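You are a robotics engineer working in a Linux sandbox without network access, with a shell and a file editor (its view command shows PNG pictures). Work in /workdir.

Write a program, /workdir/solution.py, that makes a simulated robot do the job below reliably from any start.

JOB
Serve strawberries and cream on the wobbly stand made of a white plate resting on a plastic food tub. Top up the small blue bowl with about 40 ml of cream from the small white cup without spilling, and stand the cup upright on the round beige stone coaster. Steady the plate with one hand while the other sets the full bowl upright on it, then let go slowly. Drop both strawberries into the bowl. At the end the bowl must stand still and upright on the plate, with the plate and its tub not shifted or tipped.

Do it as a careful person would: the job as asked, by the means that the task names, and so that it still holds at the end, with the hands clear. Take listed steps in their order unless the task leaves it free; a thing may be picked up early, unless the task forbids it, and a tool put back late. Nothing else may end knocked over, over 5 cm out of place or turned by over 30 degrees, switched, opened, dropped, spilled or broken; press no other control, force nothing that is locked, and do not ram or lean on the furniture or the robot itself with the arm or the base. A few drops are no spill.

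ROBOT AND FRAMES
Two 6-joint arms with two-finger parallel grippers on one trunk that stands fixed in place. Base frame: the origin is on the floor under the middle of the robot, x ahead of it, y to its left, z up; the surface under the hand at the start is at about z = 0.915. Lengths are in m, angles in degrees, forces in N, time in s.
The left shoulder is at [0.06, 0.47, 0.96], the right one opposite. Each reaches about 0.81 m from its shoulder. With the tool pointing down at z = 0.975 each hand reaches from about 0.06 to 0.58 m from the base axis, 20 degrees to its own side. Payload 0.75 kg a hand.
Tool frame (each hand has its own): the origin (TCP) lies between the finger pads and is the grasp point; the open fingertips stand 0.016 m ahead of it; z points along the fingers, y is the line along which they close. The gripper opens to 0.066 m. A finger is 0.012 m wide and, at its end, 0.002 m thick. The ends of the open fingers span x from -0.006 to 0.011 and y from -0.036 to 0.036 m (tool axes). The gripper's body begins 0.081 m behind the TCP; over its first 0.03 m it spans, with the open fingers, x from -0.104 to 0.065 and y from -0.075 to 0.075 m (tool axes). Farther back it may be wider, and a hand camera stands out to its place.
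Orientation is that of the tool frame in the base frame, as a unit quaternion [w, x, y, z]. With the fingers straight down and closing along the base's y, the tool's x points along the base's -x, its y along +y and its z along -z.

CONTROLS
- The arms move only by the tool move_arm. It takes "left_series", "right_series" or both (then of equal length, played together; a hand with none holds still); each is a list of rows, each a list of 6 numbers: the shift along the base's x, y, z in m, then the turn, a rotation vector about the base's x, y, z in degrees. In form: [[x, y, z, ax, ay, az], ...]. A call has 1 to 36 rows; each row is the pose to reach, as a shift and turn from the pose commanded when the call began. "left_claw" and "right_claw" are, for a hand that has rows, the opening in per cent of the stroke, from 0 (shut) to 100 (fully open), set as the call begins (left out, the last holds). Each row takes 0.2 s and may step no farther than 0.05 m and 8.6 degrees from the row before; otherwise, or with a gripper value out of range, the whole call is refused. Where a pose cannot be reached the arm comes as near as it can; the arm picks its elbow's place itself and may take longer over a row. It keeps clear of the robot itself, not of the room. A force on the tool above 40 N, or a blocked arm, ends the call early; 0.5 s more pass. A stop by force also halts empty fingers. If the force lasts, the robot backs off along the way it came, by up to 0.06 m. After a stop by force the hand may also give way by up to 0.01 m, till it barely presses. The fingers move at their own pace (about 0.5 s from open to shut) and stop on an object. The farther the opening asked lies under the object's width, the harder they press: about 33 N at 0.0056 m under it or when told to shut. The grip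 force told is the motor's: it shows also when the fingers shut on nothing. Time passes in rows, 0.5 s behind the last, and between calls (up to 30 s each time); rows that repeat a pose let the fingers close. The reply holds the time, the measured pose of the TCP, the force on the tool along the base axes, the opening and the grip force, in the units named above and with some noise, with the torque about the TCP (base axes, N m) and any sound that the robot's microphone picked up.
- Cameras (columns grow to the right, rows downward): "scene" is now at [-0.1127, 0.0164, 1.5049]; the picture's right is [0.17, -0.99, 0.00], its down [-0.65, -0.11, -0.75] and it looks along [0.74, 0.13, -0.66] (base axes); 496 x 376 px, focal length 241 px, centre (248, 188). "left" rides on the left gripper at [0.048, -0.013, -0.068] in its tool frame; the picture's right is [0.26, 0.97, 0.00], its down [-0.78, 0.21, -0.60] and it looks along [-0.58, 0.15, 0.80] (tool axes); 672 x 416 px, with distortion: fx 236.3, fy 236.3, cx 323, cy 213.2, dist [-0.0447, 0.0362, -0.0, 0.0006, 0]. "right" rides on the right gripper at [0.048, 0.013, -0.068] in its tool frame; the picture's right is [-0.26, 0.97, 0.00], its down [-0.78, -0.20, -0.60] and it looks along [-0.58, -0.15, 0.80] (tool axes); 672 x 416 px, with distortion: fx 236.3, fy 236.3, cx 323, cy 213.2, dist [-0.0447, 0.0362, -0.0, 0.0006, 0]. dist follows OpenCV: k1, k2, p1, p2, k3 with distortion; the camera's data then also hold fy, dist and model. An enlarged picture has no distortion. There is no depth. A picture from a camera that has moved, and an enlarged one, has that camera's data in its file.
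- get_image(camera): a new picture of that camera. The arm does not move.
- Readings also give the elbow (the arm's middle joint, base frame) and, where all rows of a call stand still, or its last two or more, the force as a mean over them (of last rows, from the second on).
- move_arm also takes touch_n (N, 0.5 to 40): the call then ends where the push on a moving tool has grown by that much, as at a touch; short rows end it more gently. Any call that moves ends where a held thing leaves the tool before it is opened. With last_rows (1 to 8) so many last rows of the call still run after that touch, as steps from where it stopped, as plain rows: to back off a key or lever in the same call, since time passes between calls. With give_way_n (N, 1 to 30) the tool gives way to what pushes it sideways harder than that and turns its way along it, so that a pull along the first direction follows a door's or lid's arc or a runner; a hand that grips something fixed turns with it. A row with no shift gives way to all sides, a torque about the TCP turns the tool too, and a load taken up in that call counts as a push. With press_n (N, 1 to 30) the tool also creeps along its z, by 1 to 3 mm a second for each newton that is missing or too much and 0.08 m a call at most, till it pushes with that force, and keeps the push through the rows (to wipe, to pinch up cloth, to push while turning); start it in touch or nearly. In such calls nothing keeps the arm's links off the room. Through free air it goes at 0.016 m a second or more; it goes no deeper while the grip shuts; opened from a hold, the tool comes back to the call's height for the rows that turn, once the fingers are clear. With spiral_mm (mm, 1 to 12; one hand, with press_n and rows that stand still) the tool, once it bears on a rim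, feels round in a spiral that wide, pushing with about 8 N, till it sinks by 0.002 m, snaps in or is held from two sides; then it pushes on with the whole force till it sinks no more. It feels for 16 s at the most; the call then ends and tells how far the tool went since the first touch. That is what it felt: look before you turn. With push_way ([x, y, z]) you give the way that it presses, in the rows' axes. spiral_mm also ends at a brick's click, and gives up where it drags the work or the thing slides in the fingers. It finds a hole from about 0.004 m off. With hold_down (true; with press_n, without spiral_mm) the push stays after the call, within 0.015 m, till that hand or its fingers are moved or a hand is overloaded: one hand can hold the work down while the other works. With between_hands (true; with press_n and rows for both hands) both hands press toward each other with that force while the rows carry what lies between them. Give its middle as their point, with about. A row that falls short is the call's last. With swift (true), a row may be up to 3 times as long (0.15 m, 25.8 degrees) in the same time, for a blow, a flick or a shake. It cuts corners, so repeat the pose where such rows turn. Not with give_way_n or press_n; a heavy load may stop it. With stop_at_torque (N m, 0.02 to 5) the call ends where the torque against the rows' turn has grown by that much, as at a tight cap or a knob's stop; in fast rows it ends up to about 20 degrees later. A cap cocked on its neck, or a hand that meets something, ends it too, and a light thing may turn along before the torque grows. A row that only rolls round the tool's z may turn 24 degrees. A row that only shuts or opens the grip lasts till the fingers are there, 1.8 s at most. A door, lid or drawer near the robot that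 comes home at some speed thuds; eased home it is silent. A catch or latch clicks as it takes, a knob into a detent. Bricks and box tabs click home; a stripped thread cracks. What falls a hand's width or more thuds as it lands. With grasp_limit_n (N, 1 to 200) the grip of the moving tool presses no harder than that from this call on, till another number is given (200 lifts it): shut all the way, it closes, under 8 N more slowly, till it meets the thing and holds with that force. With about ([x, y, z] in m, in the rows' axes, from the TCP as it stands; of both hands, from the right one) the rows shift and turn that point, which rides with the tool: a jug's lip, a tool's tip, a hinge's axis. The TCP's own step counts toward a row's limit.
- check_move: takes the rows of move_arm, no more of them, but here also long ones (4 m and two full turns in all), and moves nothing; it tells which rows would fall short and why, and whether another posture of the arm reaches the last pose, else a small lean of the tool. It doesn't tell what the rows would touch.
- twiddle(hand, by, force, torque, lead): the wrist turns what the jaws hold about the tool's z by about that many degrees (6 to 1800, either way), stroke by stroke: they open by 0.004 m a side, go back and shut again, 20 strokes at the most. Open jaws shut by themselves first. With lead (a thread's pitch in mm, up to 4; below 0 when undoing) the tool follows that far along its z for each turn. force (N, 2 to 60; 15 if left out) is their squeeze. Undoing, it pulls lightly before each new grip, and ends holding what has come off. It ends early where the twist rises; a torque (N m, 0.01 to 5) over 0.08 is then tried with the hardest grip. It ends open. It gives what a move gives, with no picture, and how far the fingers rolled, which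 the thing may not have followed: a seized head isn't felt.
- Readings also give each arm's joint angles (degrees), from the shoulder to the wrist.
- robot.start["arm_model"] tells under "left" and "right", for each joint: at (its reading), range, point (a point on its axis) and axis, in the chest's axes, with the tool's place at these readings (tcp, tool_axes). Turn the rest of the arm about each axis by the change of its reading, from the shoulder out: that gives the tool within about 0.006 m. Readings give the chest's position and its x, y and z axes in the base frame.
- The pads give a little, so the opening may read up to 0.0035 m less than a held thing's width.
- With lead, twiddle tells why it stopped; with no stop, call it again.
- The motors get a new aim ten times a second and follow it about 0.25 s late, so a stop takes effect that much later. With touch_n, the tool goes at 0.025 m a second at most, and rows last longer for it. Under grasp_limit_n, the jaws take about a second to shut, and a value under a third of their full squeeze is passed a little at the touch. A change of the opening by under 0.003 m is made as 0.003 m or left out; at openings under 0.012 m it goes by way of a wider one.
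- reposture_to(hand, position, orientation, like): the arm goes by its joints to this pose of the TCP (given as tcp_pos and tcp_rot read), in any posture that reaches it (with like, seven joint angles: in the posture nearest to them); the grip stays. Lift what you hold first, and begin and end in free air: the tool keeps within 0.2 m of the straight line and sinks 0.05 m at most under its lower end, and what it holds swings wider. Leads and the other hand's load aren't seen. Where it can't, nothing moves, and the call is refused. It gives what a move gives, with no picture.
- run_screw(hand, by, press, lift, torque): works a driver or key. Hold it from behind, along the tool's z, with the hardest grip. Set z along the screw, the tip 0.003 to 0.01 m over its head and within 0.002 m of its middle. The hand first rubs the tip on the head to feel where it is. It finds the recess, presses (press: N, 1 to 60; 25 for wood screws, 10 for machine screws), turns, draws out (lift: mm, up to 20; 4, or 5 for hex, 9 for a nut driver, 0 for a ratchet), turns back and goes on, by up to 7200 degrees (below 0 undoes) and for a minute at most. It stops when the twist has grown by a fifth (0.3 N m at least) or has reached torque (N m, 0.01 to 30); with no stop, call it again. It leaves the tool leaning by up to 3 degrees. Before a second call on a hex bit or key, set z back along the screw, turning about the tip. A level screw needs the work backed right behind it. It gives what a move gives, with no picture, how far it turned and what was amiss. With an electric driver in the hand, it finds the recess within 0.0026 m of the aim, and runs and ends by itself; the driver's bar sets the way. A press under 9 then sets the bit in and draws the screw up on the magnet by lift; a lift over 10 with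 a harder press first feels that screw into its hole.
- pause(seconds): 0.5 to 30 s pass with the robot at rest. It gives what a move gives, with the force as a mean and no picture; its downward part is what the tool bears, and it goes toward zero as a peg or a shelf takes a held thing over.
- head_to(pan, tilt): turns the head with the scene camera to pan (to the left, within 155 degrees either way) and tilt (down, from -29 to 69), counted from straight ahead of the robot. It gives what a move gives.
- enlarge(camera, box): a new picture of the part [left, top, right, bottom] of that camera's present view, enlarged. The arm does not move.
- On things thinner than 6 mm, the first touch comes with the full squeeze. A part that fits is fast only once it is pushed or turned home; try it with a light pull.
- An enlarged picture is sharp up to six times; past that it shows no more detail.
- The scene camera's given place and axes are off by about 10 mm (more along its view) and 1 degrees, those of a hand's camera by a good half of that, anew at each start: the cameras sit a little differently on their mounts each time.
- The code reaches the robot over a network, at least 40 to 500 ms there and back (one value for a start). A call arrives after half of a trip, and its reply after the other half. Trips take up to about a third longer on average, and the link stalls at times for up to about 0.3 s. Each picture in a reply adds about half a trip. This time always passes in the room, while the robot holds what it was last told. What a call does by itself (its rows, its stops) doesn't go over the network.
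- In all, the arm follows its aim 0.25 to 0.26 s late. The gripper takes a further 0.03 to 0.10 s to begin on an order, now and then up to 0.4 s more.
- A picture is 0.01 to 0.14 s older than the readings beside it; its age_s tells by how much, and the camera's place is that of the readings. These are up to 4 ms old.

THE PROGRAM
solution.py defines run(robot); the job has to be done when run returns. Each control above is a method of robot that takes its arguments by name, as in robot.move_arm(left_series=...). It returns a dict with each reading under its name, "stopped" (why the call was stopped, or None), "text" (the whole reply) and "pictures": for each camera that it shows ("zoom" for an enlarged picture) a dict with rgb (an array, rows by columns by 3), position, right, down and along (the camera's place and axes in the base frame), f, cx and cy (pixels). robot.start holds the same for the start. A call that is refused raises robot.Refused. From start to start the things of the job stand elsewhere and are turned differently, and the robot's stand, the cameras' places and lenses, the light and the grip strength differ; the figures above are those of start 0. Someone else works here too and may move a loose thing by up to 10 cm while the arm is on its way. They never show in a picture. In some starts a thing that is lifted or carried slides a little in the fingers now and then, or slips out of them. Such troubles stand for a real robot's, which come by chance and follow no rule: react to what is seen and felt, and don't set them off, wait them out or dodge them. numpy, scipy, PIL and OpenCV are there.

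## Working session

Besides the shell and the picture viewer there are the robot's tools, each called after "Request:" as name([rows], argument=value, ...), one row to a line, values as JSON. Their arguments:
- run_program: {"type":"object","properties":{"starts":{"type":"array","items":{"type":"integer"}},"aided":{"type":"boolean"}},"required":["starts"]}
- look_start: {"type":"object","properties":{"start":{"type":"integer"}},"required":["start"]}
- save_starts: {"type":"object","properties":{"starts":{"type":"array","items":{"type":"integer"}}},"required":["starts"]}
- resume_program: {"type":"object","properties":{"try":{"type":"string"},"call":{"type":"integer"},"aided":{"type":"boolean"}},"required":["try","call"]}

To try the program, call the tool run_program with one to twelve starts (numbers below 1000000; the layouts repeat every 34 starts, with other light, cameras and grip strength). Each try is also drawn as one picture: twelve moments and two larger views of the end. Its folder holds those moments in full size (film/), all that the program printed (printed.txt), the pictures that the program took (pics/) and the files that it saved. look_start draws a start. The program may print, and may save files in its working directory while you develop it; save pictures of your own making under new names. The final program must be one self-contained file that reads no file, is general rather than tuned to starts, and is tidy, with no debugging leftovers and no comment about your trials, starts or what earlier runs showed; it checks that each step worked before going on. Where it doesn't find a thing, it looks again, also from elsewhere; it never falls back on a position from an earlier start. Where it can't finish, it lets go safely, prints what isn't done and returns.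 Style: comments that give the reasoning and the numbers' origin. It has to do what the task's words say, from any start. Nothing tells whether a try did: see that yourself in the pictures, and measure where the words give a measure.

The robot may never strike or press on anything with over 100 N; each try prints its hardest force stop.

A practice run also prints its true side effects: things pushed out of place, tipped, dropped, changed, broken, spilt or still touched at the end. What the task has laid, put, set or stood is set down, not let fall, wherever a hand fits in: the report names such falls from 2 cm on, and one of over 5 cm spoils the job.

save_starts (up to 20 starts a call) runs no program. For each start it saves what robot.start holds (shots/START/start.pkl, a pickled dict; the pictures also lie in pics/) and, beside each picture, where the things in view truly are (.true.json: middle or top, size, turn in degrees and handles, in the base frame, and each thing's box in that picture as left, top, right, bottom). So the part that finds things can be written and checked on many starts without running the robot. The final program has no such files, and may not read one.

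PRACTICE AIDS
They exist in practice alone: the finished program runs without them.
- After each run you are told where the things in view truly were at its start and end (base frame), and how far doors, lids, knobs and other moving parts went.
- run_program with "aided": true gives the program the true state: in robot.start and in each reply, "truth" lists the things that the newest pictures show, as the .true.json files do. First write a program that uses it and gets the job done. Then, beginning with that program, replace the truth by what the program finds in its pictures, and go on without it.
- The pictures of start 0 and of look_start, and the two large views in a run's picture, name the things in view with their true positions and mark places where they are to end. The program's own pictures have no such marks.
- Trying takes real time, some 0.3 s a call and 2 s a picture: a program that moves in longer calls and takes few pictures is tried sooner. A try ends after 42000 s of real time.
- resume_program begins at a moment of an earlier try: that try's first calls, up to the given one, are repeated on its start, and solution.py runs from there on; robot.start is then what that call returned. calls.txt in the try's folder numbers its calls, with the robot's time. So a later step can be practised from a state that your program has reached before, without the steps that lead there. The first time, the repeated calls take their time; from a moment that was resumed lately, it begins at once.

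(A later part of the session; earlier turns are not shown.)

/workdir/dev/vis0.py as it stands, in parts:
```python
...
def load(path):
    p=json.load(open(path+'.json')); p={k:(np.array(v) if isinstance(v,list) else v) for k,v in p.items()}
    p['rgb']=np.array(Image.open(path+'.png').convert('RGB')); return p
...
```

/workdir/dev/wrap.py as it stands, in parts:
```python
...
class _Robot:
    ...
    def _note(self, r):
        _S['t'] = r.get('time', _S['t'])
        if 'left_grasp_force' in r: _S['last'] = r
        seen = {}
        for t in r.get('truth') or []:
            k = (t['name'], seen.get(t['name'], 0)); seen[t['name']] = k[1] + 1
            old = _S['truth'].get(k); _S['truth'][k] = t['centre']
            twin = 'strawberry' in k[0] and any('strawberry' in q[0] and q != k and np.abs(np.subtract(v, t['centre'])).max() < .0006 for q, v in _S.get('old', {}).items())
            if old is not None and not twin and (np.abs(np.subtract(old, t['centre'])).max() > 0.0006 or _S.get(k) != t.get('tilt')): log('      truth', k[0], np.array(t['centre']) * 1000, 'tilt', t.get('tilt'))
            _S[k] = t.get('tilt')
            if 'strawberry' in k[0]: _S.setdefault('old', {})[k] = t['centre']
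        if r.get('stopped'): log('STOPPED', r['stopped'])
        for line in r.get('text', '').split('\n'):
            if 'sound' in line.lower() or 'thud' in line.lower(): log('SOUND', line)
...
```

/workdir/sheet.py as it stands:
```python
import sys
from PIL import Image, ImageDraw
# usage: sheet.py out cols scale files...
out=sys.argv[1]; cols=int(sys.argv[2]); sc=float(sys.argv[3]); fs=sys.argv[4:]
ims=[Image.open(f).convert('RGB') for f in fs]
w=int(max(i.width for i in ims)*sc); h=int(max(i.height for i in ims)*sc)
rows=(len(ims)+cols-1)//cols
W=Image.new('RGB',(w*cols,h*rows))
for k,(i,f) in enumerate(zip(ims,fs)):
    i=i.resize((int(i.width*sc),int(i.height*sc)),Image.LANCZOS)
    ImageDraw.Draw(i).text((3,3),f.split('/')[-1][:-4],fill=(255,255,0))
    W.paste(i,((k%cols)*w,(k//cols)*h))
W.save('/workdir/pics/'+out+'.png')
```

```bash
cd /workdir; sed -i "s/if old is not None and not twin/if old is not None and k[0] != 'lid' and not twin/" dev/wrap.py; grep -v "    line \|pick merit\|truth lid\|review_\| error " runs/015_start10/log.txt | cut -c1-150 | awk '/c106/{p=1} p' | head -120
```

```text
[ 197.7 c106]   f043 sight_plate sup 0.85 seen 0.73 score 0.24/0.04 chi 3 d [ 7.6 10.2  0.7] [ 1.  -0.1 -0.1 -2.7 -0.4  4.7]
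[ 205.1 c108]   f044 sight_plate sup 0.91 seen 0.77 score 0.27/0.26 chi 0 d [0.1 0.2 0.1] [ 0.1 -0.   0.1 -0.1  0.3 -0.2]
[ 212.8 c113]   f045 sight_plate sup 0.97 seen 0.71 score 0.27/0.27 chi 0 d [-0.1  0.1 -0. ] [-0.   0.   0.   0.1  0.   0.4]
[ 215.4 c115]   f046 sight_plate sup 0.86 seen 0.70 score 0.23/0.23 chi 0 d [ 0. -0.  0.] [ 0. -0.  0.  0. -0. -0.]
[ 217.5 c116]     grip l 0.0220 -> 0.0218 0.0 tcp [ 523.2   71.  1001.3]
[ 224.2 c121]   f047 sight_plate sup 0.81 seen 0.44 score 0.14/0.13 chi 0 d [ 0.2 -0.1  0.1] [ 0.  -0.1 -0.   0.1 -0.1 -0. ]
[ 227.3 c123]   f048 sight_plate sup 0.80 seen 0.45 score 0.14/0.13 chi 0 d [-0.1 -0.1  0. ] [-0.  -0.  -0.   0.   0.1  0. ]
[ 235.1 c126]       truth side plate [460. -39. 990.] tilt 3
[ 235.1 c126]     grip l 0.0000 -> 0.0041 7.7 tcp [512.7  44.1 997.4]
[ 235.1 c127]   f049 sight_plate sup 0.68 seen 0.35 score 0.09/0.00 chi 5 d [ 0.  0. -0.] [-0.   0.1  0.1  0.8 -0.4  0.4]
[ 235.1 c127] == take_bowl (real 799)
[ 235.1 c127] == approach right bowl     (real 799)
[ 237.9 c128]     grip r 0.0240 -> 0.0244 0.1 tcp [ 215.5 -530.  1139.9]
[ 243.9 c129]       truth side plate [460. -40. 989.] tilt 2
[ 243.9 c129]     travel r to [ 381.8 -238.8 1042.2] [43. 59.] q [ 36. -13. 113.   4.  49.   6.] miss [-0.6 -0.6  1.3] learnt [[0.2, -0.2], [0.1, -0.2
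[ 243.9 c132]       truth side plate [460. -39. 989.] tilt 2
[ 243.9 c132]   f052 sight_bowl sup 0.95 seen 0.94 score 0.30/0.20 chi 0 d [0.  0.5 1.1] [ 0.   0.  -0.1  0.4  0.7  0.3]
[ 248.2 c134]   f053 sight_bowl sup 0.96 seen 0.84 score 0.27/0.27 chi 0 d [-0.5  0.2 -0.2] [ 0.1  0.  -0.  -0.2  0.   0.3]
[ 251.2 c135]       truth side plate [460. -39. 989.] tilt 1
[ 251.2 c136]   f054 sight_bowl sup 0.97 seen 0.75 score 0.23/0.23 chi 0 d [-0.3 -0.   0.3] [ 0.  -0.   0.1 -0.1 -0.1  0.1]
[ 255.9 c138]       truth meal bowl [ 378. -174.  946.] tilt 1
[ 255.9 c138]       truth side plate [460. -39. 988.] tilt 1
[ 255.9 c138]     grip r 0.0000 -> 0.0056 33.0 tcp [ 411.4 -210.4  973. ]
[ 255.9 c139]   f055 check_load sup 0.92 seen 0.66 score 0.21/0.21 chi 1 d [-0.4  1.4 -0.1] [ 1.1  0.3 -0.6]
[ 255.9 c139]     load 0.0056 [30.6 33.6 55.3] foot [ 391.3 -173.9  915.3] axis [0.  0.1]
[ 258.8 c140]       truth meal bowl [ 377. -176.  950.] tilt 1
[ 258.8 c140]       truth side plate [460. -39. 988.] tilt 0
[ 258.8 c140]       truth food tub [460. -39. 945.] tilt 0
[ 260.6 c141]       truth meal bowl [ 378. -174.  954.] tilt 1
[ 260.6 c142]   f056 check_load sup 0.96 seen 0.66 score 0.22/0.22 chi 1 d [-0.4  1.5  0.1] [ 1.   0.5 -0.5]
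[ 260.6 c142]     load 0.0056 [30.6 33.6 55.3] foot [ 391.4 -173.8  923. ] axis [0.1 0.1]
[ 262.6 c143]       truth meal bowl [ 375. -179.  954.] tilt 0
[ 262.6 c143]       truth food tub [461. -39. 945.] tilt 0
[ 267.3 c144]       truth meal bowl [ 378. -181. 1060.] tilt 1
[ 267.3 c145]       truth meal bowl [ 378. -181. 1061.] tilt 1
[ 267.3 c145]   f057 check_load sup 0.96 seen 0.65 score 0.21/0.21 chi 1 d [-0.5  1.4 -0.1] [ 1.   0.4 -0.5]
[ 267.3 c145]     load 0.0056 [30.6 33.6 55.3] foot [ 391.2 -179.7 1030.3] axis [-0.3  0.2]
[ 267.3 c145] == set_down right plate    (real 926)
[ 274.6 c146]       truth meal bowl [ 461.  -41. 1058.] tilt 1
[ 274.6 c146]     travel r to [ 497.3  -74.2 1087.5] [51. 59.] q [42. 27. 53.  5. 70.  6.] miss [ 0.4  0.8 -2.1] learnt [[-0.2, -0.2], [-0.2, -0.3]]
[ 274.6 c148]   f059 check_load sup 0.82 seen 0.65 score 0.16/0.16 chi 2 d [-1.3  1.5 -0.4] [ 1.3  1.6 -0.5]
[ 274.6 c148]     load 0.0056 [30.6 33.6 55.3] foot [ 473.   -39.5 1027.6] axis [-0.1  0.2]
[ 274.6 c149]       truth meal bowl [ 462.  -41. 1059.] tilt 1
[ 274.6 c149]   f060 sight_plate sup 1.00 seen 0.26 score 0.10/0.00 chi 0 d [ 0.5  0.9 -0.3] [-0.3 -0.5 -0.   0.   0.4  0.3]
[ 279.2 c150]       truth meal bowl [ 460.  -40. 1030.] tilt 0
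[ 280.6 c151]       truth meal bowl [ 458.  -39. 1033.] tilt 0
[ 280.6 c152]   f061 check_load sup 0.89 seen 0.65 score 0.19/0.19 chi 1 d [-0.8  1.5  0.3] [ 0.8  1.1 -0.2]
[ 280.6 c152]     load 0.0056 [30.6 33.6 55.3] foot [ 471.   -39.4 1006.8] axis [-0.  0.]
[ 280.6 c153]   f062 sight_plate sup 0.80 seen 0.26 score 0.08/0.08 chi 0 d [-0.1 -0.2  0.1] [ 0. -0. -0.  0. -0. -0.]
[ 284.4 c154]       truth meal bowl [ 460.  -40. 1021.] tilt 0
[ 285.9 c155]       truth meal bowl [ 460.  -40. 1018.] tilt 0
[ 285.9 c155]       truth side plate [461. -39. 988.] tilt 0
[ 287.8 c156]       truth meal bowl [ 460.  -40. 1014.] tilt 0
[ 289.2 c157]       truth meal bowl [ 460.  -39. 1013.] tilt 0
[ 290.9 c158]       truth meal bowl [ 460.  -40. 1013.] tilt 0
[ 292.7 c159]       truth meal bowl [ 461.  -40. 1014.] tilt 1
[ 292.7 c159]       truth side plate [460. -39. 988.] tilt 0
[ 294.4 c160]       truth meal bowl [ 461.  -39. 1013.] tilt 0
[ 294.4 c160]     grip r 0.0096 -> 0.0078 0.1 tcp [ 497.7  -74.3 1045.7]
[ 296.2 c161]     grip r 0.0136 -> 0.0141 0.1 tcp [ 497.6  -74.2 1046.3]
[ 298.1 c162]     grip r 0.0240 -> 0.0241 0.0 tcp [ 497.8  -74.2 1046.8]
[ 302.1 c163]       truth side plate [461. -39. 988.] tilt 0
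[ 304.9 c164] == tuck right (real 1078)
[ 312.6 c165]     travel r to [ 214.1 -526.3 1143.1] [-21.  90.] q [-21. -37. 106.   0. 111.  -0.] miss [ 0.6 -1.1  1.1] learnt [[0.0, 0.1], [-0.2, -0
[ 312.6 c165] == release_plate (real 1106)
[ 314.3 c166]       truth side plate [460. -39. 988.] tilt 0
[ 314.3 c166]     grip l 0.0081 -> 0.0089 0.1 tcp [513.4  44.1 995.5]
[ 315.9 c167]     grip l 0.0121 -> 0.0118 0.0 tcp [514.   43.8 997.4]
[ 317.6 c168]     grip l 0.0220 -> 0.0218 0.1 tcp [514.   43.8 997.8]
[ 327.1 c171]   f063 locate_bowl sup 0.90 seen 1.00 score 0.29/0.28 chi 0 d [ 1.2 -0.5 -0.8] 
[ 327.1 c171]     located bowl True [475.3 -40.  984.5] vs truth [14.3 -1. ]
[ 327.1 c171] == add_berries (real 1145)
[ 327.1 c171] == take_berry strawberry (real 1145)
[ 327.1 c171] == introduce left (real 1145)
[ 327.1 c171] == approach left strawberry     (real 1145)
[ 329.2 c172]     grip l 0.0520 -> 0.0522 0.0 tcp [ 529.8   87.4 1071.7]
[ 335.7 c173]     travel l to [ 410.1  334.9 1022.3] [-23.  70.] q [-22. -10. 111.  -1.  59.   1.] miss [ 0.1 -1.8  2.3] learnt [[-0.1, -0.1], [-0.1, 
[ 335.7 c176]   f066 sight_straw sup 1.00 seen 1.00 score 0.35/0.35 chi 0 d [-3.5  0.5 -0.4] [ 0.2 -0.1 -0.1 -0.1 -1.1 -0.3]
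[ 340.6 c178]   f067 sight_straw sup 1.00 seen 1.00 score 0.35/0.35 chi 1 d [ 0.6  0.8 -1.7] [ 0.   0.1 -0.1 -0.1 -0.3 -0.3]
[ 342.7 c180]   f068 sight_straw sup 1.00 seen 1.00 score 0.35/0.35 chi 0 d [-0.5  0.1 -0.4] [ 0.   0.   0.  -0.1 -0.2 -0.1]
[ 351.4 c183]       truth hulled strawberry [421. 322. 933.] tilt 0
[ 351.4 c183]     grip l 0.0000 -> 0.0296 3.3 tcp [439.3 324.3 937.5]
[ 355.8 c184]       truth hulled strawberry [ 392.  333. 1019.] tilt 0
[ 355.8 c184]     load 0.0296 [ 8.4 -1.5 20.9] foot [ 409.5  334.4 1001.2] axis [-0.1  0.1]
[ 355.8 c184] == drop_berry (real 1224)
[ 360.8 c185]       truth hulled strawberry [ 429.  169. 1116.] tilt 12
[ 365.2 c186]       truth hulled strawberry [ 455.  -37. 1099.] tilt 20
[ 365.2 c186]     travel l to [ 473.8  -38.  1109.9] [-53.  50.] q [-51.  47.  15.  -1.  78.   1.] miss [-0.2  0.8 -2.3] learnt [[0.1, -0.3], [0.5, -0
[ 365.2 c187]   f069 sight_bowl sup 0.95 seen 0.46 score 0.17/0.03 chi 1 d [ 3.1 -3.8  2.5] [-0.2  0.1  0.3 -0.3  1.2  0.5]
[ 368.1 c188]       truth hulled strawberry [ 457.  -34. 1073.] tilt 21
[ 368.1 c189]   f070 sight_bowl sup 0.98 seen 0.47 score 0.17/0.17 chi 0 d [ 1.3 -2.1  0.3] [ 0.1 -0.  -0.2 -0.   0.6 -0.1]
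[ 370.8 c190]       truth hulled strawberry [ 457.  -33. 1051.] tilt 22
[ 370.8 c190]     load 0.0296 [ 8.4 -1.5 20.9] foot [ 476.8  -43.7 1035. ] axis [-11.8  15.8]
[ 372.3 c191]       truth hulled strawberry [ 463.  -48. 1013.] tilt 71
[ 372.3 c191]     grip l 0.0450 -> 0.0455 0.0 tcp [ 473.9  -37.  1055.5]
[ 375.3 c192]       truth hulled strawberry [ 461.  -50. 1013.] tilt 72
[ 375.3 c193] == take_berry strawberry (real 1288)
[ 375.3 c193] == introduce left (real 1288)
[ 375.3 c193] == approach left strawberry     (real 1289)
[ 377.7 c194]     grip l 0.0520 -> 0.0525 0.1 tcp [ 474.   -38.3 1107.7]
[ 383.5 c195]     travel l to [ 442.   217.2 1022.3] [-30.  70.] q [-34.   4.  95.   2.  61.  -5.] miss [-0.2  0.6 -0.1] learnt [[0.1, -0.7], [0.5, -0
[ 383.5 c197]   f072 sight_straw sup 1.00 seen 1.00 score 0.38/0.15 chi 1 d [-2.6  2.4  1.3] [ 0.2 -0.2  0.   0.7 -0.5 -0.6]
[ 390.5 c201]   f073 sight_straw sup 1.00 seen 1.00 score 0.37/0.37 chi 1 d [ 0.4  0.8 -1. ] [ 0.1  0.2 -0.  -0.2 -0.4  0.2]
[ 392.6 c203]   f074 sight_straw sup 1.00 seen 1.00 score 0.37/0.37 chi 0 d [-0.6  0.2 -0.1] [ 0.  -0.   0.1 -0.1 -0.2 -0. ]
[ 399.9 c205]     grip l 0.0000 -> 0.03 3.2 tcp [467.7 201.2 936.9]
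[ 404.2 c206]       truth hulled strawberry [ 424.  215. 1018.] tilt 0
[ 404.2 c206]     load 0.03 [ 7.4  1.  20.7] foot [443.1 217.2 999.7] axis [-0.2 -0.1]
[ 404.2 c206] == drop_berry (real 1364)
[ 411.7 c207]       truth hulled strawberry [ 456.  -38. 1103.] tilt 20
[ 411.7 c207]     travel l to [ 473.8  -38.  1109.9] [-53.  50.] q [-51.  45.  20.  -1.  76.   2.] miss [ 2.7  0.5 -0.6] learnt [[-0.6, 0.8], [-0.5, 0
[ 411.7 c208]   f075 sight_bowl sup 1.00 seen 0.48 score 0.18/0.06 chi 1 d [ 1.3 -2.1  1.4] [-0.3  0.1  0.1 -0.4  0.7  0.5]
[ 414.7 c209]       truth hulled strawberry [ 456.  -35. 1081.] tilt 22
[ 416.2 c210]       truth hulled strawberry [ 456.  -35. 1076.] tilt 22
[ 416.2 c211]   f076 sight_bowl sup 0.97 seen 0.48 score 0.17/0.17 chi 0 d [ 1.  -1.5  0.2] [ 0.  -0.  -0.1  0.   0.4 -0.1]
[ 419.0 c212]       truth hulled strawberry [ 457.  -34. 1050.] tilt 22
[ 419.0 c212]     load 0.03 [ 7.4  1.  20.7] foot [ 479.5  -42.6 1033.6] axis [-12.3  15.7]
[ 420.6 c213]       truth hulled strawberry [ 455.  -55. 1016.] tilt 84
[ 420.6 c213]       truth hulled strawberry [ 455.  -22. 1017.] tilt 67
[ 420.6 c213]     grip l 0.0450 -> 0.0448 0.1 tcp [ 474.1  -37.4 1052.4]
[ 423.9 c214]       truth hulled strawberry [ 455.  -55. 1016.] tilt 81
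```

```bash
cd /workdir; grep -v "pick merit\|truth lid\|review_" runs/015_start0/log.txt | cut -c1-170 | awk '/== take_bowl/{p=1} p' | head -60
```

```text
[ 178.6 c113] == take_bowl (real 652)
[ 178.6 c113] == approach right bowl     (real 652)
[ 180.7 c114]       truth side plate [411.  11. 990.] tilt 2
[ 180.7 c114]     grip r 0.0240 -> 0.0238 0.1 tcp [ 203.7 -518.2 1140.7]
[ 186.4 c115]       truth side plate [410.  11. 989.] tilt 2
[ 191.6 c116]       truth side plate [410.  11. 989.] tilt 1
[ 191.6 c116]     travel r to [ 406.9 -172.7 1048.2] [-5. 69.] q [ 48.   9.  84. -17.  75.  35.] miss [-1.3  0.4 -1. ] learnt [[0.3, -0.0], [0.1, -0.1]]
[ 191.6 c120]   f052 sight_bowl sup 0.94 seen 0.92 score 0.30/0.28 chi 0 d [-0.8  0.  -0.4] [ 0.  -0.   0.  -0.4  0.1  0.5]
[ 191.6 c120]     r error [ 5.6  2.7 -0.8] [ 0.3  0.1 -0.1  1.5 -0.4 -1.6] tcp [ 405.4 -173.7 1045.9] [-6. 69.]
[ 194.7 c121]     line r to [ 417.8 -173.6 1020.2] [-5. 69.] miss [ 0.1  0.7 -1.9] [-0.1  0.2 -0.3]
[ 194.7 c122]   f053 sight_bowl sup 0.95 seen 0.88 score 0.27/0.27 chi 0 d [ 0.4  0.  -0.3] [-0.   0.  -0.1  0.   0.1 -0.1]
[ 194.7 c122]     r error [ 6.   2.7 -1.2] [ 0.3  0.1 -0.2  1.5 -0.3 -1.8] tcp [ 418.7 -173.5 1017.8] [-5. 69.]
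[ 196.7 c123]     line r to [ 426.9 -174.4  997. ] [-5. 69.] miss [-0.7  0.6  1.5] [0.2 0.1 0.3]
[ 196.7 c124]   f054 sight_bowl sup 0.96 seen 0.85 score 0.25/0.25 chi 0 d [ 0.5  0.3 -0.2] [-0.   0.  -0.1  0.1  0.2  0.1]
[ 196.7 c124]     r error [ 6.5  3.  -1.4] [ 0.3  0.1 -0.3  1.5 -0.1 -1.7] tcp [ 426.8 -174.2  998. ] [-4. 69.]
[ 199.0 c125]       truth food tub [410.  11. 945.] tilt 0
[ 199.0 c125]     line r to [ 435.9 -175.2  973.7] [-5. 69.] miss [ 0.7 -0.4 -0.5] [0.2 0.1 0.1]
[ 200.8 c126]       truth meal bowl [ 441. -225.  945.] tilt 0
[ 200.8 c126]       truth side plate [410.  11. 988.] tilt 1
[ 200.8 c126]     grip r 0.0000 -> 0.0023 33.2 tcp [ 437.  -176.3  973.4]
[ 200.8 c127]   f055 check_load sup 0.95 seen 0.68 score 0.24/0.24 chi 1 d [ 0.1 -1.3  0.5] [-0.7  0.5  0.2]
[ 200.8 c127]     load 0.0023 [ 22.9 -33.2  59. ] foot [ 446.7 -216.8  914.4] axis [ 0.1 -0. ]
[ 203.1 c128]       truth meal bowl [ 439. -225.  948.] tilt 1
[ 203.1 c128]     line r to [ 437.  -176.3  981.4] [-5. 69.] miss [-1.5 -0.2 -5.7] [-0.3  0.7  0.2]
[ 204.9 c129]       truth meal bowl [ 440. -225.  951.] tilt 1
[ 204.9 c129]     line r to [ 437.  -176.3  981.4] [-5. 69.] miss [-0.   0.1 -1.9] [-0.1  0.3 -0.3]
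[ 204.9 c130]       truth meal bowl [ 440. -225.  952.] tilt 1
[ 204.9 c130]   f056 check_load sup 0.97 seen 0.68 score 0.25/0.25 chi 1 d [ 0.2 -1.4  0.3] [-0.4  0.4  0.1]
[ 204.9 c130]     load 0.0023 [ 22.9 -33.2  59. ] foot [ 446.2 -216.9  920.7] axis [0.4 0. ]
[ 206.3 c131]       truth meal bowl [ 441. -225.  953.] tilt 1
[ 206.3 c131]     line r to [ 437.  -176.3  983.4] [-5. 69.] miss [ 0.4  0.6 -2.3] [-0.1  0.2 -0.1]
[ 210.8 c132]       truth meal bowl [ 441. -224. 1059.] tilt 1
[ 210.8 c132]       truth side plate [410.  11. 988.] tilt 0
[ 210.8 c132]     line r to [ 437.  -176.3 1087.9] [-5. 69.] miss [-0.2 -0.4 -0.5] [ 0.2 -0.2 -0.3]
[ 210.8 c133]   f057 check_load sup 0.96 seen 0.68 score 0.23/0.22 chi 1 d [ 0.2 -1.4  0.2] [-0.5  0.5  0.1]
[ 210.8 c133]     load 0.0023 [ 22.9 -33.2  59. ] foot [ 446.5 -216.9 1028.8] axis [-0.1 -0.2]
[ 210.8 c133] == set_down right plate    (real 771)
[ 216.5 c134]       truth meal bowl [ 412. -137. 1103.] tilt 1
[ 221.6 c135]       truth meal bowl [ 410.   14. 1053.] tilt 1
[ 221.6 c135]     travel r to [ 375.4   36.9 1087.9] [48. 69.] q [ 60.  45.  16.  -4.  97. -10.] miss [-0.3  1.  -6.1] learnt [[-0.2, -1.1], [0.4, -0.4]]
[ 221.6 c136]       truth meal bowl [ 410.   15. 1052.] tilt 1
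[ 221.6 c137]       truth meal bowl [ 410.   15. 1051.] tilt 1
[ 221.6 c137]   f059 check_load sup 0.97 seen 0.68 score 0.21/0.21 chi 1 d [ 0.2 -1.3  0.1] [-0.4  0.3  0.1]
[ 221.6 c137]     load 0.0023 [ 22.9 -33.2  59. ] foot [ 414.3   20.6 1020.8] axis [0.1 0.3]
[ 221.6 c138]   f060 sight_plate sup 0.97 seen 0.33 score 0.12/0.00 chi 0 d [-0.4 -4.1 -1.3] [ 0.3 -0.2 -0.4  0.3 -0.3 -0.2]
[ 221.6 c138]     r error [ 6.1 -1.1 -2.7] [ 0.5 -0.1 -0.7  1.8 -0.5 -1.9] tcp [ 373.7   36.1 1082.7] [49. 68.]
[ 224.1 c139]       truth meal bowl [ 411.   12. 1031.] tilt 2
[ 224.1 c139]     line r to [ 375.4   36.9 1064.9] [48. 69.] miss [-1.4 -1.  -1.3] [-0.7  0.1 -0.1]
[ 225.6 c140]       truth meal bowl [ 411.   13. 1026.] tilt 2
[ 225.6 c140] STOPPED stopped in row 3 (right hand): the force on the tool passed its limit at 40 N (the readings are from after the stop); the commanded pose is now the 
[ 226.4 c141]       truth meal bowl [ 411.   13. 1031.] tilt 2
[ 226.4 c141] TROUBLE in line the right arm stopped: stopped in row 3 (right hand): the force on the tool passed its limit at 40 N (the readings are from after the stop);
[ 226.4 c141] == take_stock (real 829)
[ 226.4 c142]   f061 check_load sup 0.97 seen 0.67 score 0.24/0.24 chi 1 d [ 0.3 -1.4  0.4] [-0.2  0.3  0. ]
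[ 226.4 c142]     load 0.0023 [ 22.9 -33.2  59. ] foot [ 412.2   19.  1004.4] axis [0.4 0.3]
[ 228.3 c143]       truth meal bowl [ 411.   11. 1054.] tilt 1
[ 228.3 c143]     line r to [ 375.1   37.9 1081.9] [48. 69.] miss [-1.7 -4.   4.1] [ 0.4 -0.4 -0.3]
[ 228.3 c143] == stand_aside right plate  (real 837)
[ 234.9 c144]       truth meal bowl [ 503. -148. 1112.] tilt 1
[ 234.9 c144]       truth side plate [411.  11. 988.] tilt 0
```

```bash
cd /workdir; python3 sheet.py a 2 1 runs/015_start10/f04[5689]_*.jpg; grep "truth side plate\|grip l\|l error" runs/015_start0/log.txt | cut -c1-150 | head -20; python3 - <<'E'
import json,glob
for f in sorted(glob.glob('runs/015_start10/pics/*'))[-3:]: print(f)
d=json.load(open('shots/10/pics/000_scene.true.json'))
for t in d['things']:
    if 'plate' in t['name'] or 'tub' in t['name'] or t['name']=='lid': print(t)
E
grep -v "pick merit\|truth lid\|review_" runs/015_start6/log.txt | cut -c1-150 | awk '/== serve_bowl/{p=1} p' | head -8
```

```text
[ 141.6 c87]     grip l 0.0660 -> 0.066 0.0 tcp [ 198.2  521.  1144.4]
[ 147.9 c91]     l error [ 0.9 11.1  0.3] [ 0.5 -0.5 -0.2 -1.6 -0.6 -2.5] tcp [ 291.   130.8 1155.2] [-61.  78.]
[ 150.0 c92]     grip l 0.0400 -> 0.0399 0.0 tcp [ 291.2  130.1 1155. ]
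[ 155.8 c96]     l error [-1.3 11.3  1.4] [ 0.4 -0.  -0.1 -1.6 -1.  -3.7] tcp [ 497.5  159.1 1084.6] [-120.   11.]
[ 159.2 c98]     l error [-1.4 11.2  1.2] [ 0.3  0.  -0.  -1.7 -1.  -3.4] tcp [ 487.4  144.2 1038.9] [-120.   11.]
[ 162.9 c101]     l error [-1.5 11.3  1.3] [ 0.3  0.  -0.  -1.6 -1.  -3.4] tcp [ 485.4  139.5 1002.4] [-120.   11.]
[ 166.6 c104]     l error [-1.5 11.2  1.2] [ 0.3  0.1 -0.  -1.7 -1.  -3.4] tcp [ 477.3  123.9 1000.9] [-120.   11.]
[ 168.1 c105]     grip l 0.0220 -> 0.0221 0.0 tcp [ 476.8  122.6 1002.9]
[ 170.1 c107]     l error [-1.4 11.2  1.4] [ 0.3 -0.  -0.1 -1.7 -1.  -3.5] tcp [464.1 101.6 995.8] [-120.   11.]
[ 172.2 c109]     l error [-1.3 11.4  1.5] [ 0.4 -0.  -0.1 -1.7 -1.1 -3.4] tcp [463.9 101.7 996.1] [-120.   11.]
[ 178.6 c112]       truth side plate [411.  10. 990.] tilt 2
[ 178.6 c112]     grip l 0.0000 -> 0.004 12.0 tcp [462.6  99.3 997.1]
[ 178.6 c113]     l error [-1.3 11.5  1.4] [ 0.4  0.  -0.  -1.2 -1.4 -3.2] tcp [463.8 101.2 993.8] [-120.   11.]
[ 180.7 c114]       truth side plate [411.  11. 990.] tilt 2
[ 186.4 c115]       truth side plate [410.  11. 989.] tilt 2
[ 191.6 c116]       truth side plate [410.  11. 989.] tilt 1
[ 200.8 c126]       truth side plate [410.  11. 988.] tilt 1
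[ 210.8 c132]       truth side plate [410.  11. 988.] tilt 0
[ 234.9 c144]       truth side plate [411.  11. 988.] tilt 0
[ 262.6 c169]     grip l 0.0080 -> 0.0083 0.0 tcp [463.4 100.4 995.4]
runs/015_start10/pics/258_zoom.png
runs/015_start10/pics/259_zoom.json
runs/015_start10/pics/259_zoom.png
{'name': 'side plate', 'centre': [0.46, -0.04, 0.988], 'size': [0.184, 0.184, 0.02], 'yaw': 90.0, 'tilt': 0, 'foot_top_z': [0.978, 0.998], 'box': [232, 191, 278, 223]}
[ 126.8 c86] == serve_bowl (real 504)
[ 126.8 c86] == steady_plate (real 504)
[ 126.8 c86] == introduce left (real 504)
[ 126.8 c86] == overlook left plate (real 504)
[ 126.8 c86] TROUBLE in pick there is no room for the hand
[ 126.8 c86] == take_stock (real 504)
[ 126.8 c86] == tuck left (real 504)
[ 126.8 c86] == tuck right (real 504)
```

View /workdir/pics/a.png

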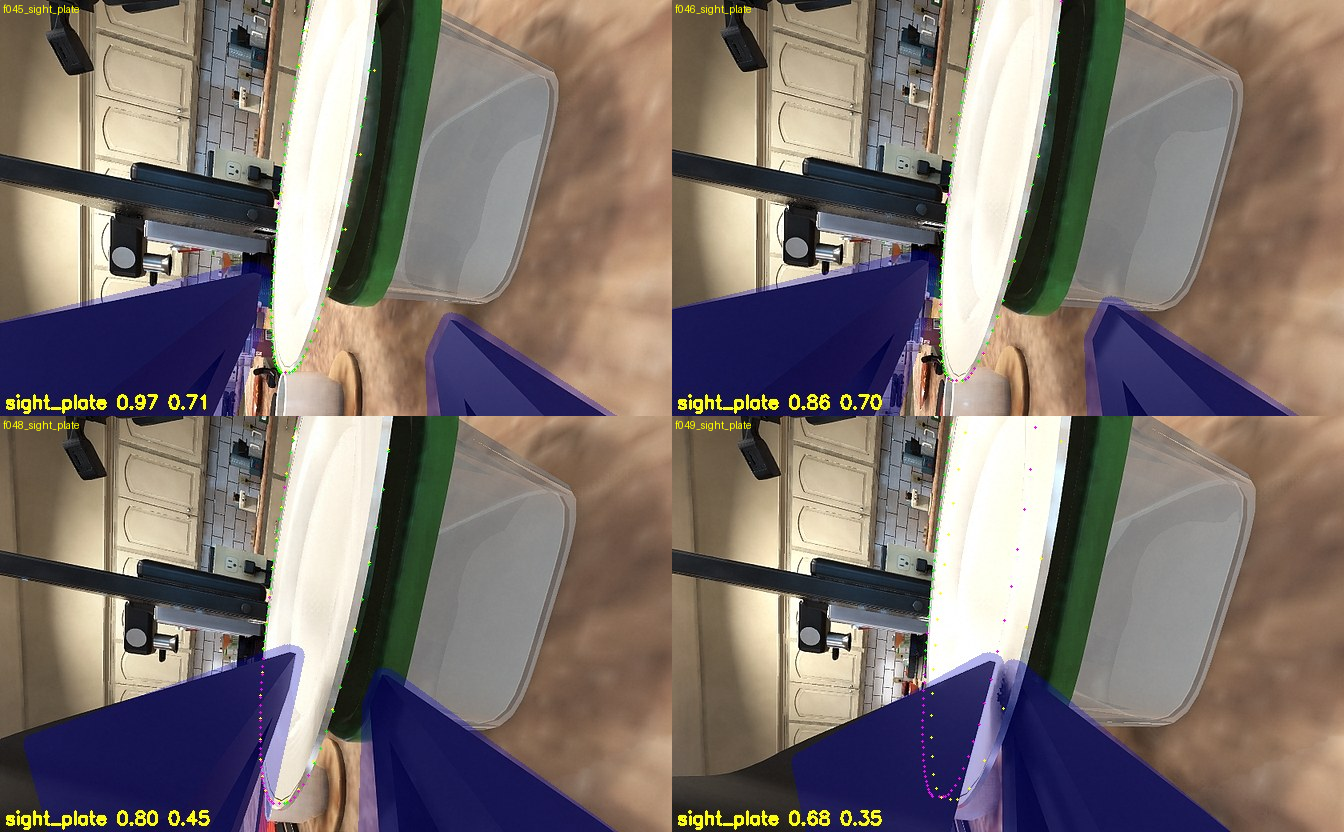

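```bash
cd /workdir && wc -l dev/*.py && cat dev/build.sh
```

```text
    22 dev/c1.py
    13 dev/dbg.py
    37 dev/f1.py
    16 dev/f2.py
    10 dev/f3.py
    70 dev/kin0.py
    17 dev/lay.py
     8 dev/m1.py
    62 dev/m2.py
    17 dev/m3.py
    30 dev/m4.py
    59 dev/m5.py
    25 dev/m6.py
   236 dev/p1_geom.py
   451 dev/p2_vision.py
   322 dev/p3_robot.py
   180 dev/p4_map.py
   584 dev/p5_job.py
    25 dev/t1.py
    27 dev/t2.py
    23 dev/t3.py
     9 dev/t4.py
    14 dev/v1.py
    10 dev/v2.py
    16 dev/v3.py
    21 dev/v4.py
    42 dev/v5.py
    12 dev/v6.py
    15 dev/v7.py
     8 dev/v8.py
    66 dev/vis0.py
   103 dev/wrap.py
    16 dev/x_play.py
    62 dev/x_pour.py
    62 dev/x_pour2.py
  2690 total
#!/bin/bash
# build.sh [final]
cd /workdir/dev
if [ "$1" = final ]; then cat p[1-5]_*.py > ../solution.py; else cat p[1-5]_*.py wrap.py > ../solution.py; fi
python3 -m py_compile ../solution.py && wc -l ../solution.py; rm -rf ../__pycache__
```

```bash
cd /workdir && cat dev/p1_geom.py
```

```text
"""Serve strawberries and cream on a plate that rests on a food tub.

The head camera maps the counter. A planner with a ball model of the arms picks
grasps and paths that clear what was seen, above all the television beside the
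cup. The hands lie some millimetres and degrees from where they are read, so
every approach is steered by fitting the thing's outline in the hand's camera.
The cream is measured by how far its level rises in the bowl.

Lengths are in metres; angles are in radians unless a name says otherwise.
"""
import contextlib
import copy

import cv2
import numpy as np
from scipy import ndimage
from scipy.spatial.transform import Rotation

X, Y, Z = 0, 1, 2
UP = np.array([0.0, 0.0, 1.0])
rad = np.radians
COUNTER = 0.915  # height of the work surface, from the job's description


class Trouble(Exception):
    """A step did not work out; the message says what was seen or felt."""


# ---------------------------------------------------------------- geometry

def turn(axis, angle):
    """Rotation matrices about a base axis, for any array of angles."""
    angle = np.asarray(angle, float)
    i, j = (axis + 1) % 3, (axis + 2) % 3
    m = np.zeros(angle.shape + (3, 3))
    m[..., axis, axis] = 1
    m[..., i, i] = m[..., j, j] = np.cos(angle)
    m[..., j, i] = np.sin(angle)
    m[..., i, j] = -np.sin(angle)
    return m


def spin(vector):
    return Rotation.from_rotvec(vector).as_matrix()


def spin_between(start, end):
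    """Rotation vector, in base axes, that takes one orientation to another."""
    return Rotation.from_matrix(end @ flip(start)).as_rotvec()


def apply(rot, vector):
    return (rot @ np.asarray(vector, float)[..., None])[..., 0]


def flip(rot):
    return np.swapaxes(rot, -1, -2)


def heading(azimuth):
    return turn(Z, azimuth)[..., X]


def bearing(vector):
    return np.arctan2(vector[..., Y], vector[..., X])


def apart(a, b):
    """Distance as seen from above."""
    return np.linalg.norm((a - b)[..., :2], axis=-1)


def aim(azimuth, pitch, roll=0.0):
    """Tool orientation: fingers toward the azimuth, pitched below level."""
    return turn(Z, azimuth) @ turn(Y, np.pi / 2 + pitch) @ turn(Z, roll)


def eased(count):
    """Fractions of a move that starts and ends gently, so cream won't slosh."""
    return (1 - np.cos(np.pi * np.arange(1, count + 1) / count)) / 2


# -------------------------------------------------------------- kinematics

# Link lengths as in robot.start["arm_model"]. The joints here are waist,
# shoulder, elbow, forearm roll, wrist bend and wrist roll, none mirrored.
SHOULDER = {"left": np.array([0.06, 0.47, 0.96]), "right": np.array([0.06, -0.47, 0.96])}
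UPPER_ARM, FOREARM, HAND = 0.3058, 0.300, 0.1997
KINK = rad(11.23)  # the elbow sits this far ahead of the upper arm's line
# Inside the joint ranges; the elbow is also kept from straight and the wrist
# from unbent, where small moves of the tool need large moves of the joints.
Q_LOW = rad([-110, -95, 20, -165, 10, -160])
Q_HIGH = rad([110, 70, 170, 165, 127, 160])
STROKE = 0.066
TIP = 0.016  # the fingertips stand this far ahead of the TCP


def forward(shoulder, q):
    """Elbow, TCP and tool orientation for any array of joint angles."""
    q = np.moveaxis(np.asarray(q), -1, 0)
    waist = turn(Z, q[0])
    elbow = shoulder + UPPER_ARM * (waist @ turn(Y, q[1] + KINK))[..., Z]
    forearm = waist @ turn(Y, q[1] + q[2])
    rot = forearm @ turn(Z, q[3]) @ turn(Y, q[4]) @ turn(Z, q[5])
    return elbow, elbow + FOREARM * forearm[..., Z] + HAND * rot[..., Z], rot


def inverse(shoulder, tcp, rot):
    """Joint angles, elbow up; a pose out of reach gets a straight elbow."""
    wrist = tcp - HAND * rot[..., Z] - shoulder
    square = np.sum(wrist ** 2, -1)
    bend = np.arccos(np.clip((square - UPPER_ARM ** 2 - FOREARM ** 2) / (2 * UPPER_ARM * FOREARM), -1, 1))
    lean = (np.arctan2(apart(wrist, 0), wrist[..., Z])
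            - np.arctan2(FOREARM * np.sin(bend), UPPER_ARM + FOREARM * np.cos(bend)))
    m = flip(turn(Z, bearing(wrist)) @ turn(Y, lean + bend)) @ rot
    return np.stack([bearing(wrist), lean - KINK, bend + KINK, bearing(m[..., Z]),
                     np.arccos(np.clip(m[..., Z, Z], -1, 1)), np.arctan2(m[..., Z, Y], -m[..., Z, X])], -1)


def hand_balls(side, opening):
    """Balls (x, y, z, radius) in the tool frame that cover the hand.

    Sizes follow the robot's description and pictures of the gripper. The
    first TIP_BALLS are the finger ends, which go close to things on purpose.
    """
    finger = [(0.003, 0.001, 0.011, 0.006), (0.003, 0.003, -0.004, 0.009), (0.001, 0.007, -0.022, 0.014),
              (-0.012, 0.012, -0.045, 0.016), (0.012, 0.012, -0.045, 0.016),
              (-0.014, 0.014, -0.066, 0.018), (0.014, 0.014, -0.066, 0.018)]
    fingers = [(x, sign * (opening / 2 + y), z, r) for x, y, z, r in finger for sign in (-1, 1)]
    rail = [(x, y, -0.088, 0.021) for x in (-0.012, 0.012) for y in np.linspace(-0.054, 0.054, 5)]
    cameras = [(0.048, -0.013 if side == "left" else 0.013, -0.068, 0.016),
               (-0.08, 0, -0.1, 0.031), (-0.045, 0, -0.11, 0.022)]
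    wrist = [(0, 0, -0.12, 0.032), (0, 0, -0.16, 0.035), (0, 0, -0.2, 0.038)]
    return np.array(fingers + rail + cameras + wrist)


TIP_BALLS = 6
# Fraction of the way along the link, and radius.
FOREARM_BALLS = np.array([(0, 0.06), (0.15, 0.045), (0.3, 0.03), (0.42, 0.028), (0.54, 0.028),
                          (0.66, 0.036), (0.78, 0.04), (0.89, 0.04)])
UPPER_ARM_BALLS = np.array([(0.3, 0.05), (0.55, 0.05), (0.8, 0.05)])


def arm_balls(shoulder, q, hand):
    """Centres and radii, in the base frame, of the hand's and links' balls."""
    elbow, tcp, rot = forward(shoulder, q)
    elbow, wrist = elbow[..., None, :], (tcp - HAND * rot[..., Z])[..., None, :]
    centres = np.concatenate([tcp[..., None, :] + hand[:, :3] @ flip(rot),
                              elbow + (wrist - elbow) * FOREARM_BALLS[:, :1],
                              shoulder + (elbow - shoulder) * UPPER_ARM_BALLS[:, :1]], -2)
    return centres, np.concatenate([hand[:, 3], FOREARM_BALLS[:, 1], UPPER_ARM_BALLS[:, 1]])


# ---------------------------------------------------------------- planning
# An obstacle is a function that gives, for balls, the gap to it as a multiple
# of the margin wanted there: 1 is just enough "room", 0 is touching.

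def block(origin, low, high, margin):
    middle, half = np.add(low, high) / 2, np.subtract(high, low) / 2

    def room(centres, radii):
        out = np.abs(centres - origin - middle) - half
        return (np.linalg.norm(np.maximum(out, 0), axis=-1) + np.minimum(out.max(-1), 0) - radii) / margin
    return room


def post(foot, radius, height, margin):
    def room(centres, radii):
        side = apart(centres, foot) - radius
        above = np.abs(centres[..., Z] - foot[Z] - height / 2) - height / 2
        inside = np.minimum(np.maximum(side, above), 0)
        return (np.hypot(np.maximum(side, 0), np.maximum(above, 0)) + inside - radii) / margin
    return room


def ball_cluster(others, other_radii, margin):
    def room(centres, radii):
        square = np.sum(centres ** 2, -1)[..., None] - 2 * centres @ others.T + np.sum(others ** 2, -1)
        return ((np.sqrt(np.maximum(square, 0)) - other_radii).min(-1) - radii) / margin
    return room


def counter_top(margin):
    return lambda centres, radii: (centres[..., Z] - radii - COUNTER) / margin


def sparing(obstacle, count=TIP_BALLS):
    """The same obstacle, but free to the hand's first balls."""
    return lambda centres, radii: obstacle(centres[..., count:, :], radii[count:])


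def rooms(shoulder, q, hand, obstacles):
    """Room to each obstacle and, last, to the joint limits (margin 8 degrees)."""
    centres, radii = arm_balls(shoulder, q, hand)
    joints = np.minimum(q - Q_LOW, Q_HIGH - q).min(-1) / rad(8)
    return np.stack([obstacle(centres, radii).min(-1) for obstacle in obstacles] + [joints], -1)


def merit(room):
    """Zero where all margins are kept with half as much again to spare."""
    return -np.sum(np.maximum(1.5 - room, 0) ** 2 + 8 * np.maximum(0.9 - room, 0) ** 2, -1)


LEAST_ROOM = 0.4  # less than this is within the errors of map and arm


def plan(shoulder, start, goal, spread, joints_of, hand, obstacles):
    """A smooth path from start to goal, as a function of the fraction done.

    The path is a cubic curve through whatever space joints_of maps to joint
    angles. Its two bulges are searched by the cross-entropy method.
    """
    def curve(bulges, t):
        t = t[:, None]
        return (start + (goal - start) * t + 3 * t * (1 - t) ** 2 * bulges[..., :1, :]
                + 3 * t ** 2 * (1 - t) * bulges[..., 1:, :])

    random = np.random.default_rng(0)
    for widening in (1, 2, 3):
        mean, width = np.zeros((2, len(start))), np.tile(spread, (2, 1)) * widening
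        best = mean
        for _ in range(9):
            tries = np.concatenate([best[None], random.normal(mean, width, (24 * widening + 16,) + mean.shape)])
            q = joints_of(curve(tries, np.linspace(0, 1, 24)))
            steps = np.diff(q, axis=1)
            cost = (np.sum(steps ** 2 * [2, 2, 2, 0.5, 0.5, 0.3], axis=(1, 2))
                    - merit(rooms(shoulder, q, hand, obstacles)).mean(1))
            elite = tries[np.argsort(cost)[:8]]
            best, mean, width = elite[0], elite.mean(0), 0.35 * width + 0.7 * elite.std(0)
        q = joints_of(curve(best, np.linspace(0, 1, 80)))
        room = rooms(shoulder, q, hand, obstacles)
        # A path can't have more room than its own ends have.
        needed = np.minimum(LEAST_ROOM, np.minimum(room[0], room[-1]) - 0.15)
        if np.all(room >= needed) and np.abs(np.diff(q, axis=0)).max() < rad(12):
            return lambda t: joints_of(curve(best, t))
    raise Trouble("there is no free way for the arm")
```

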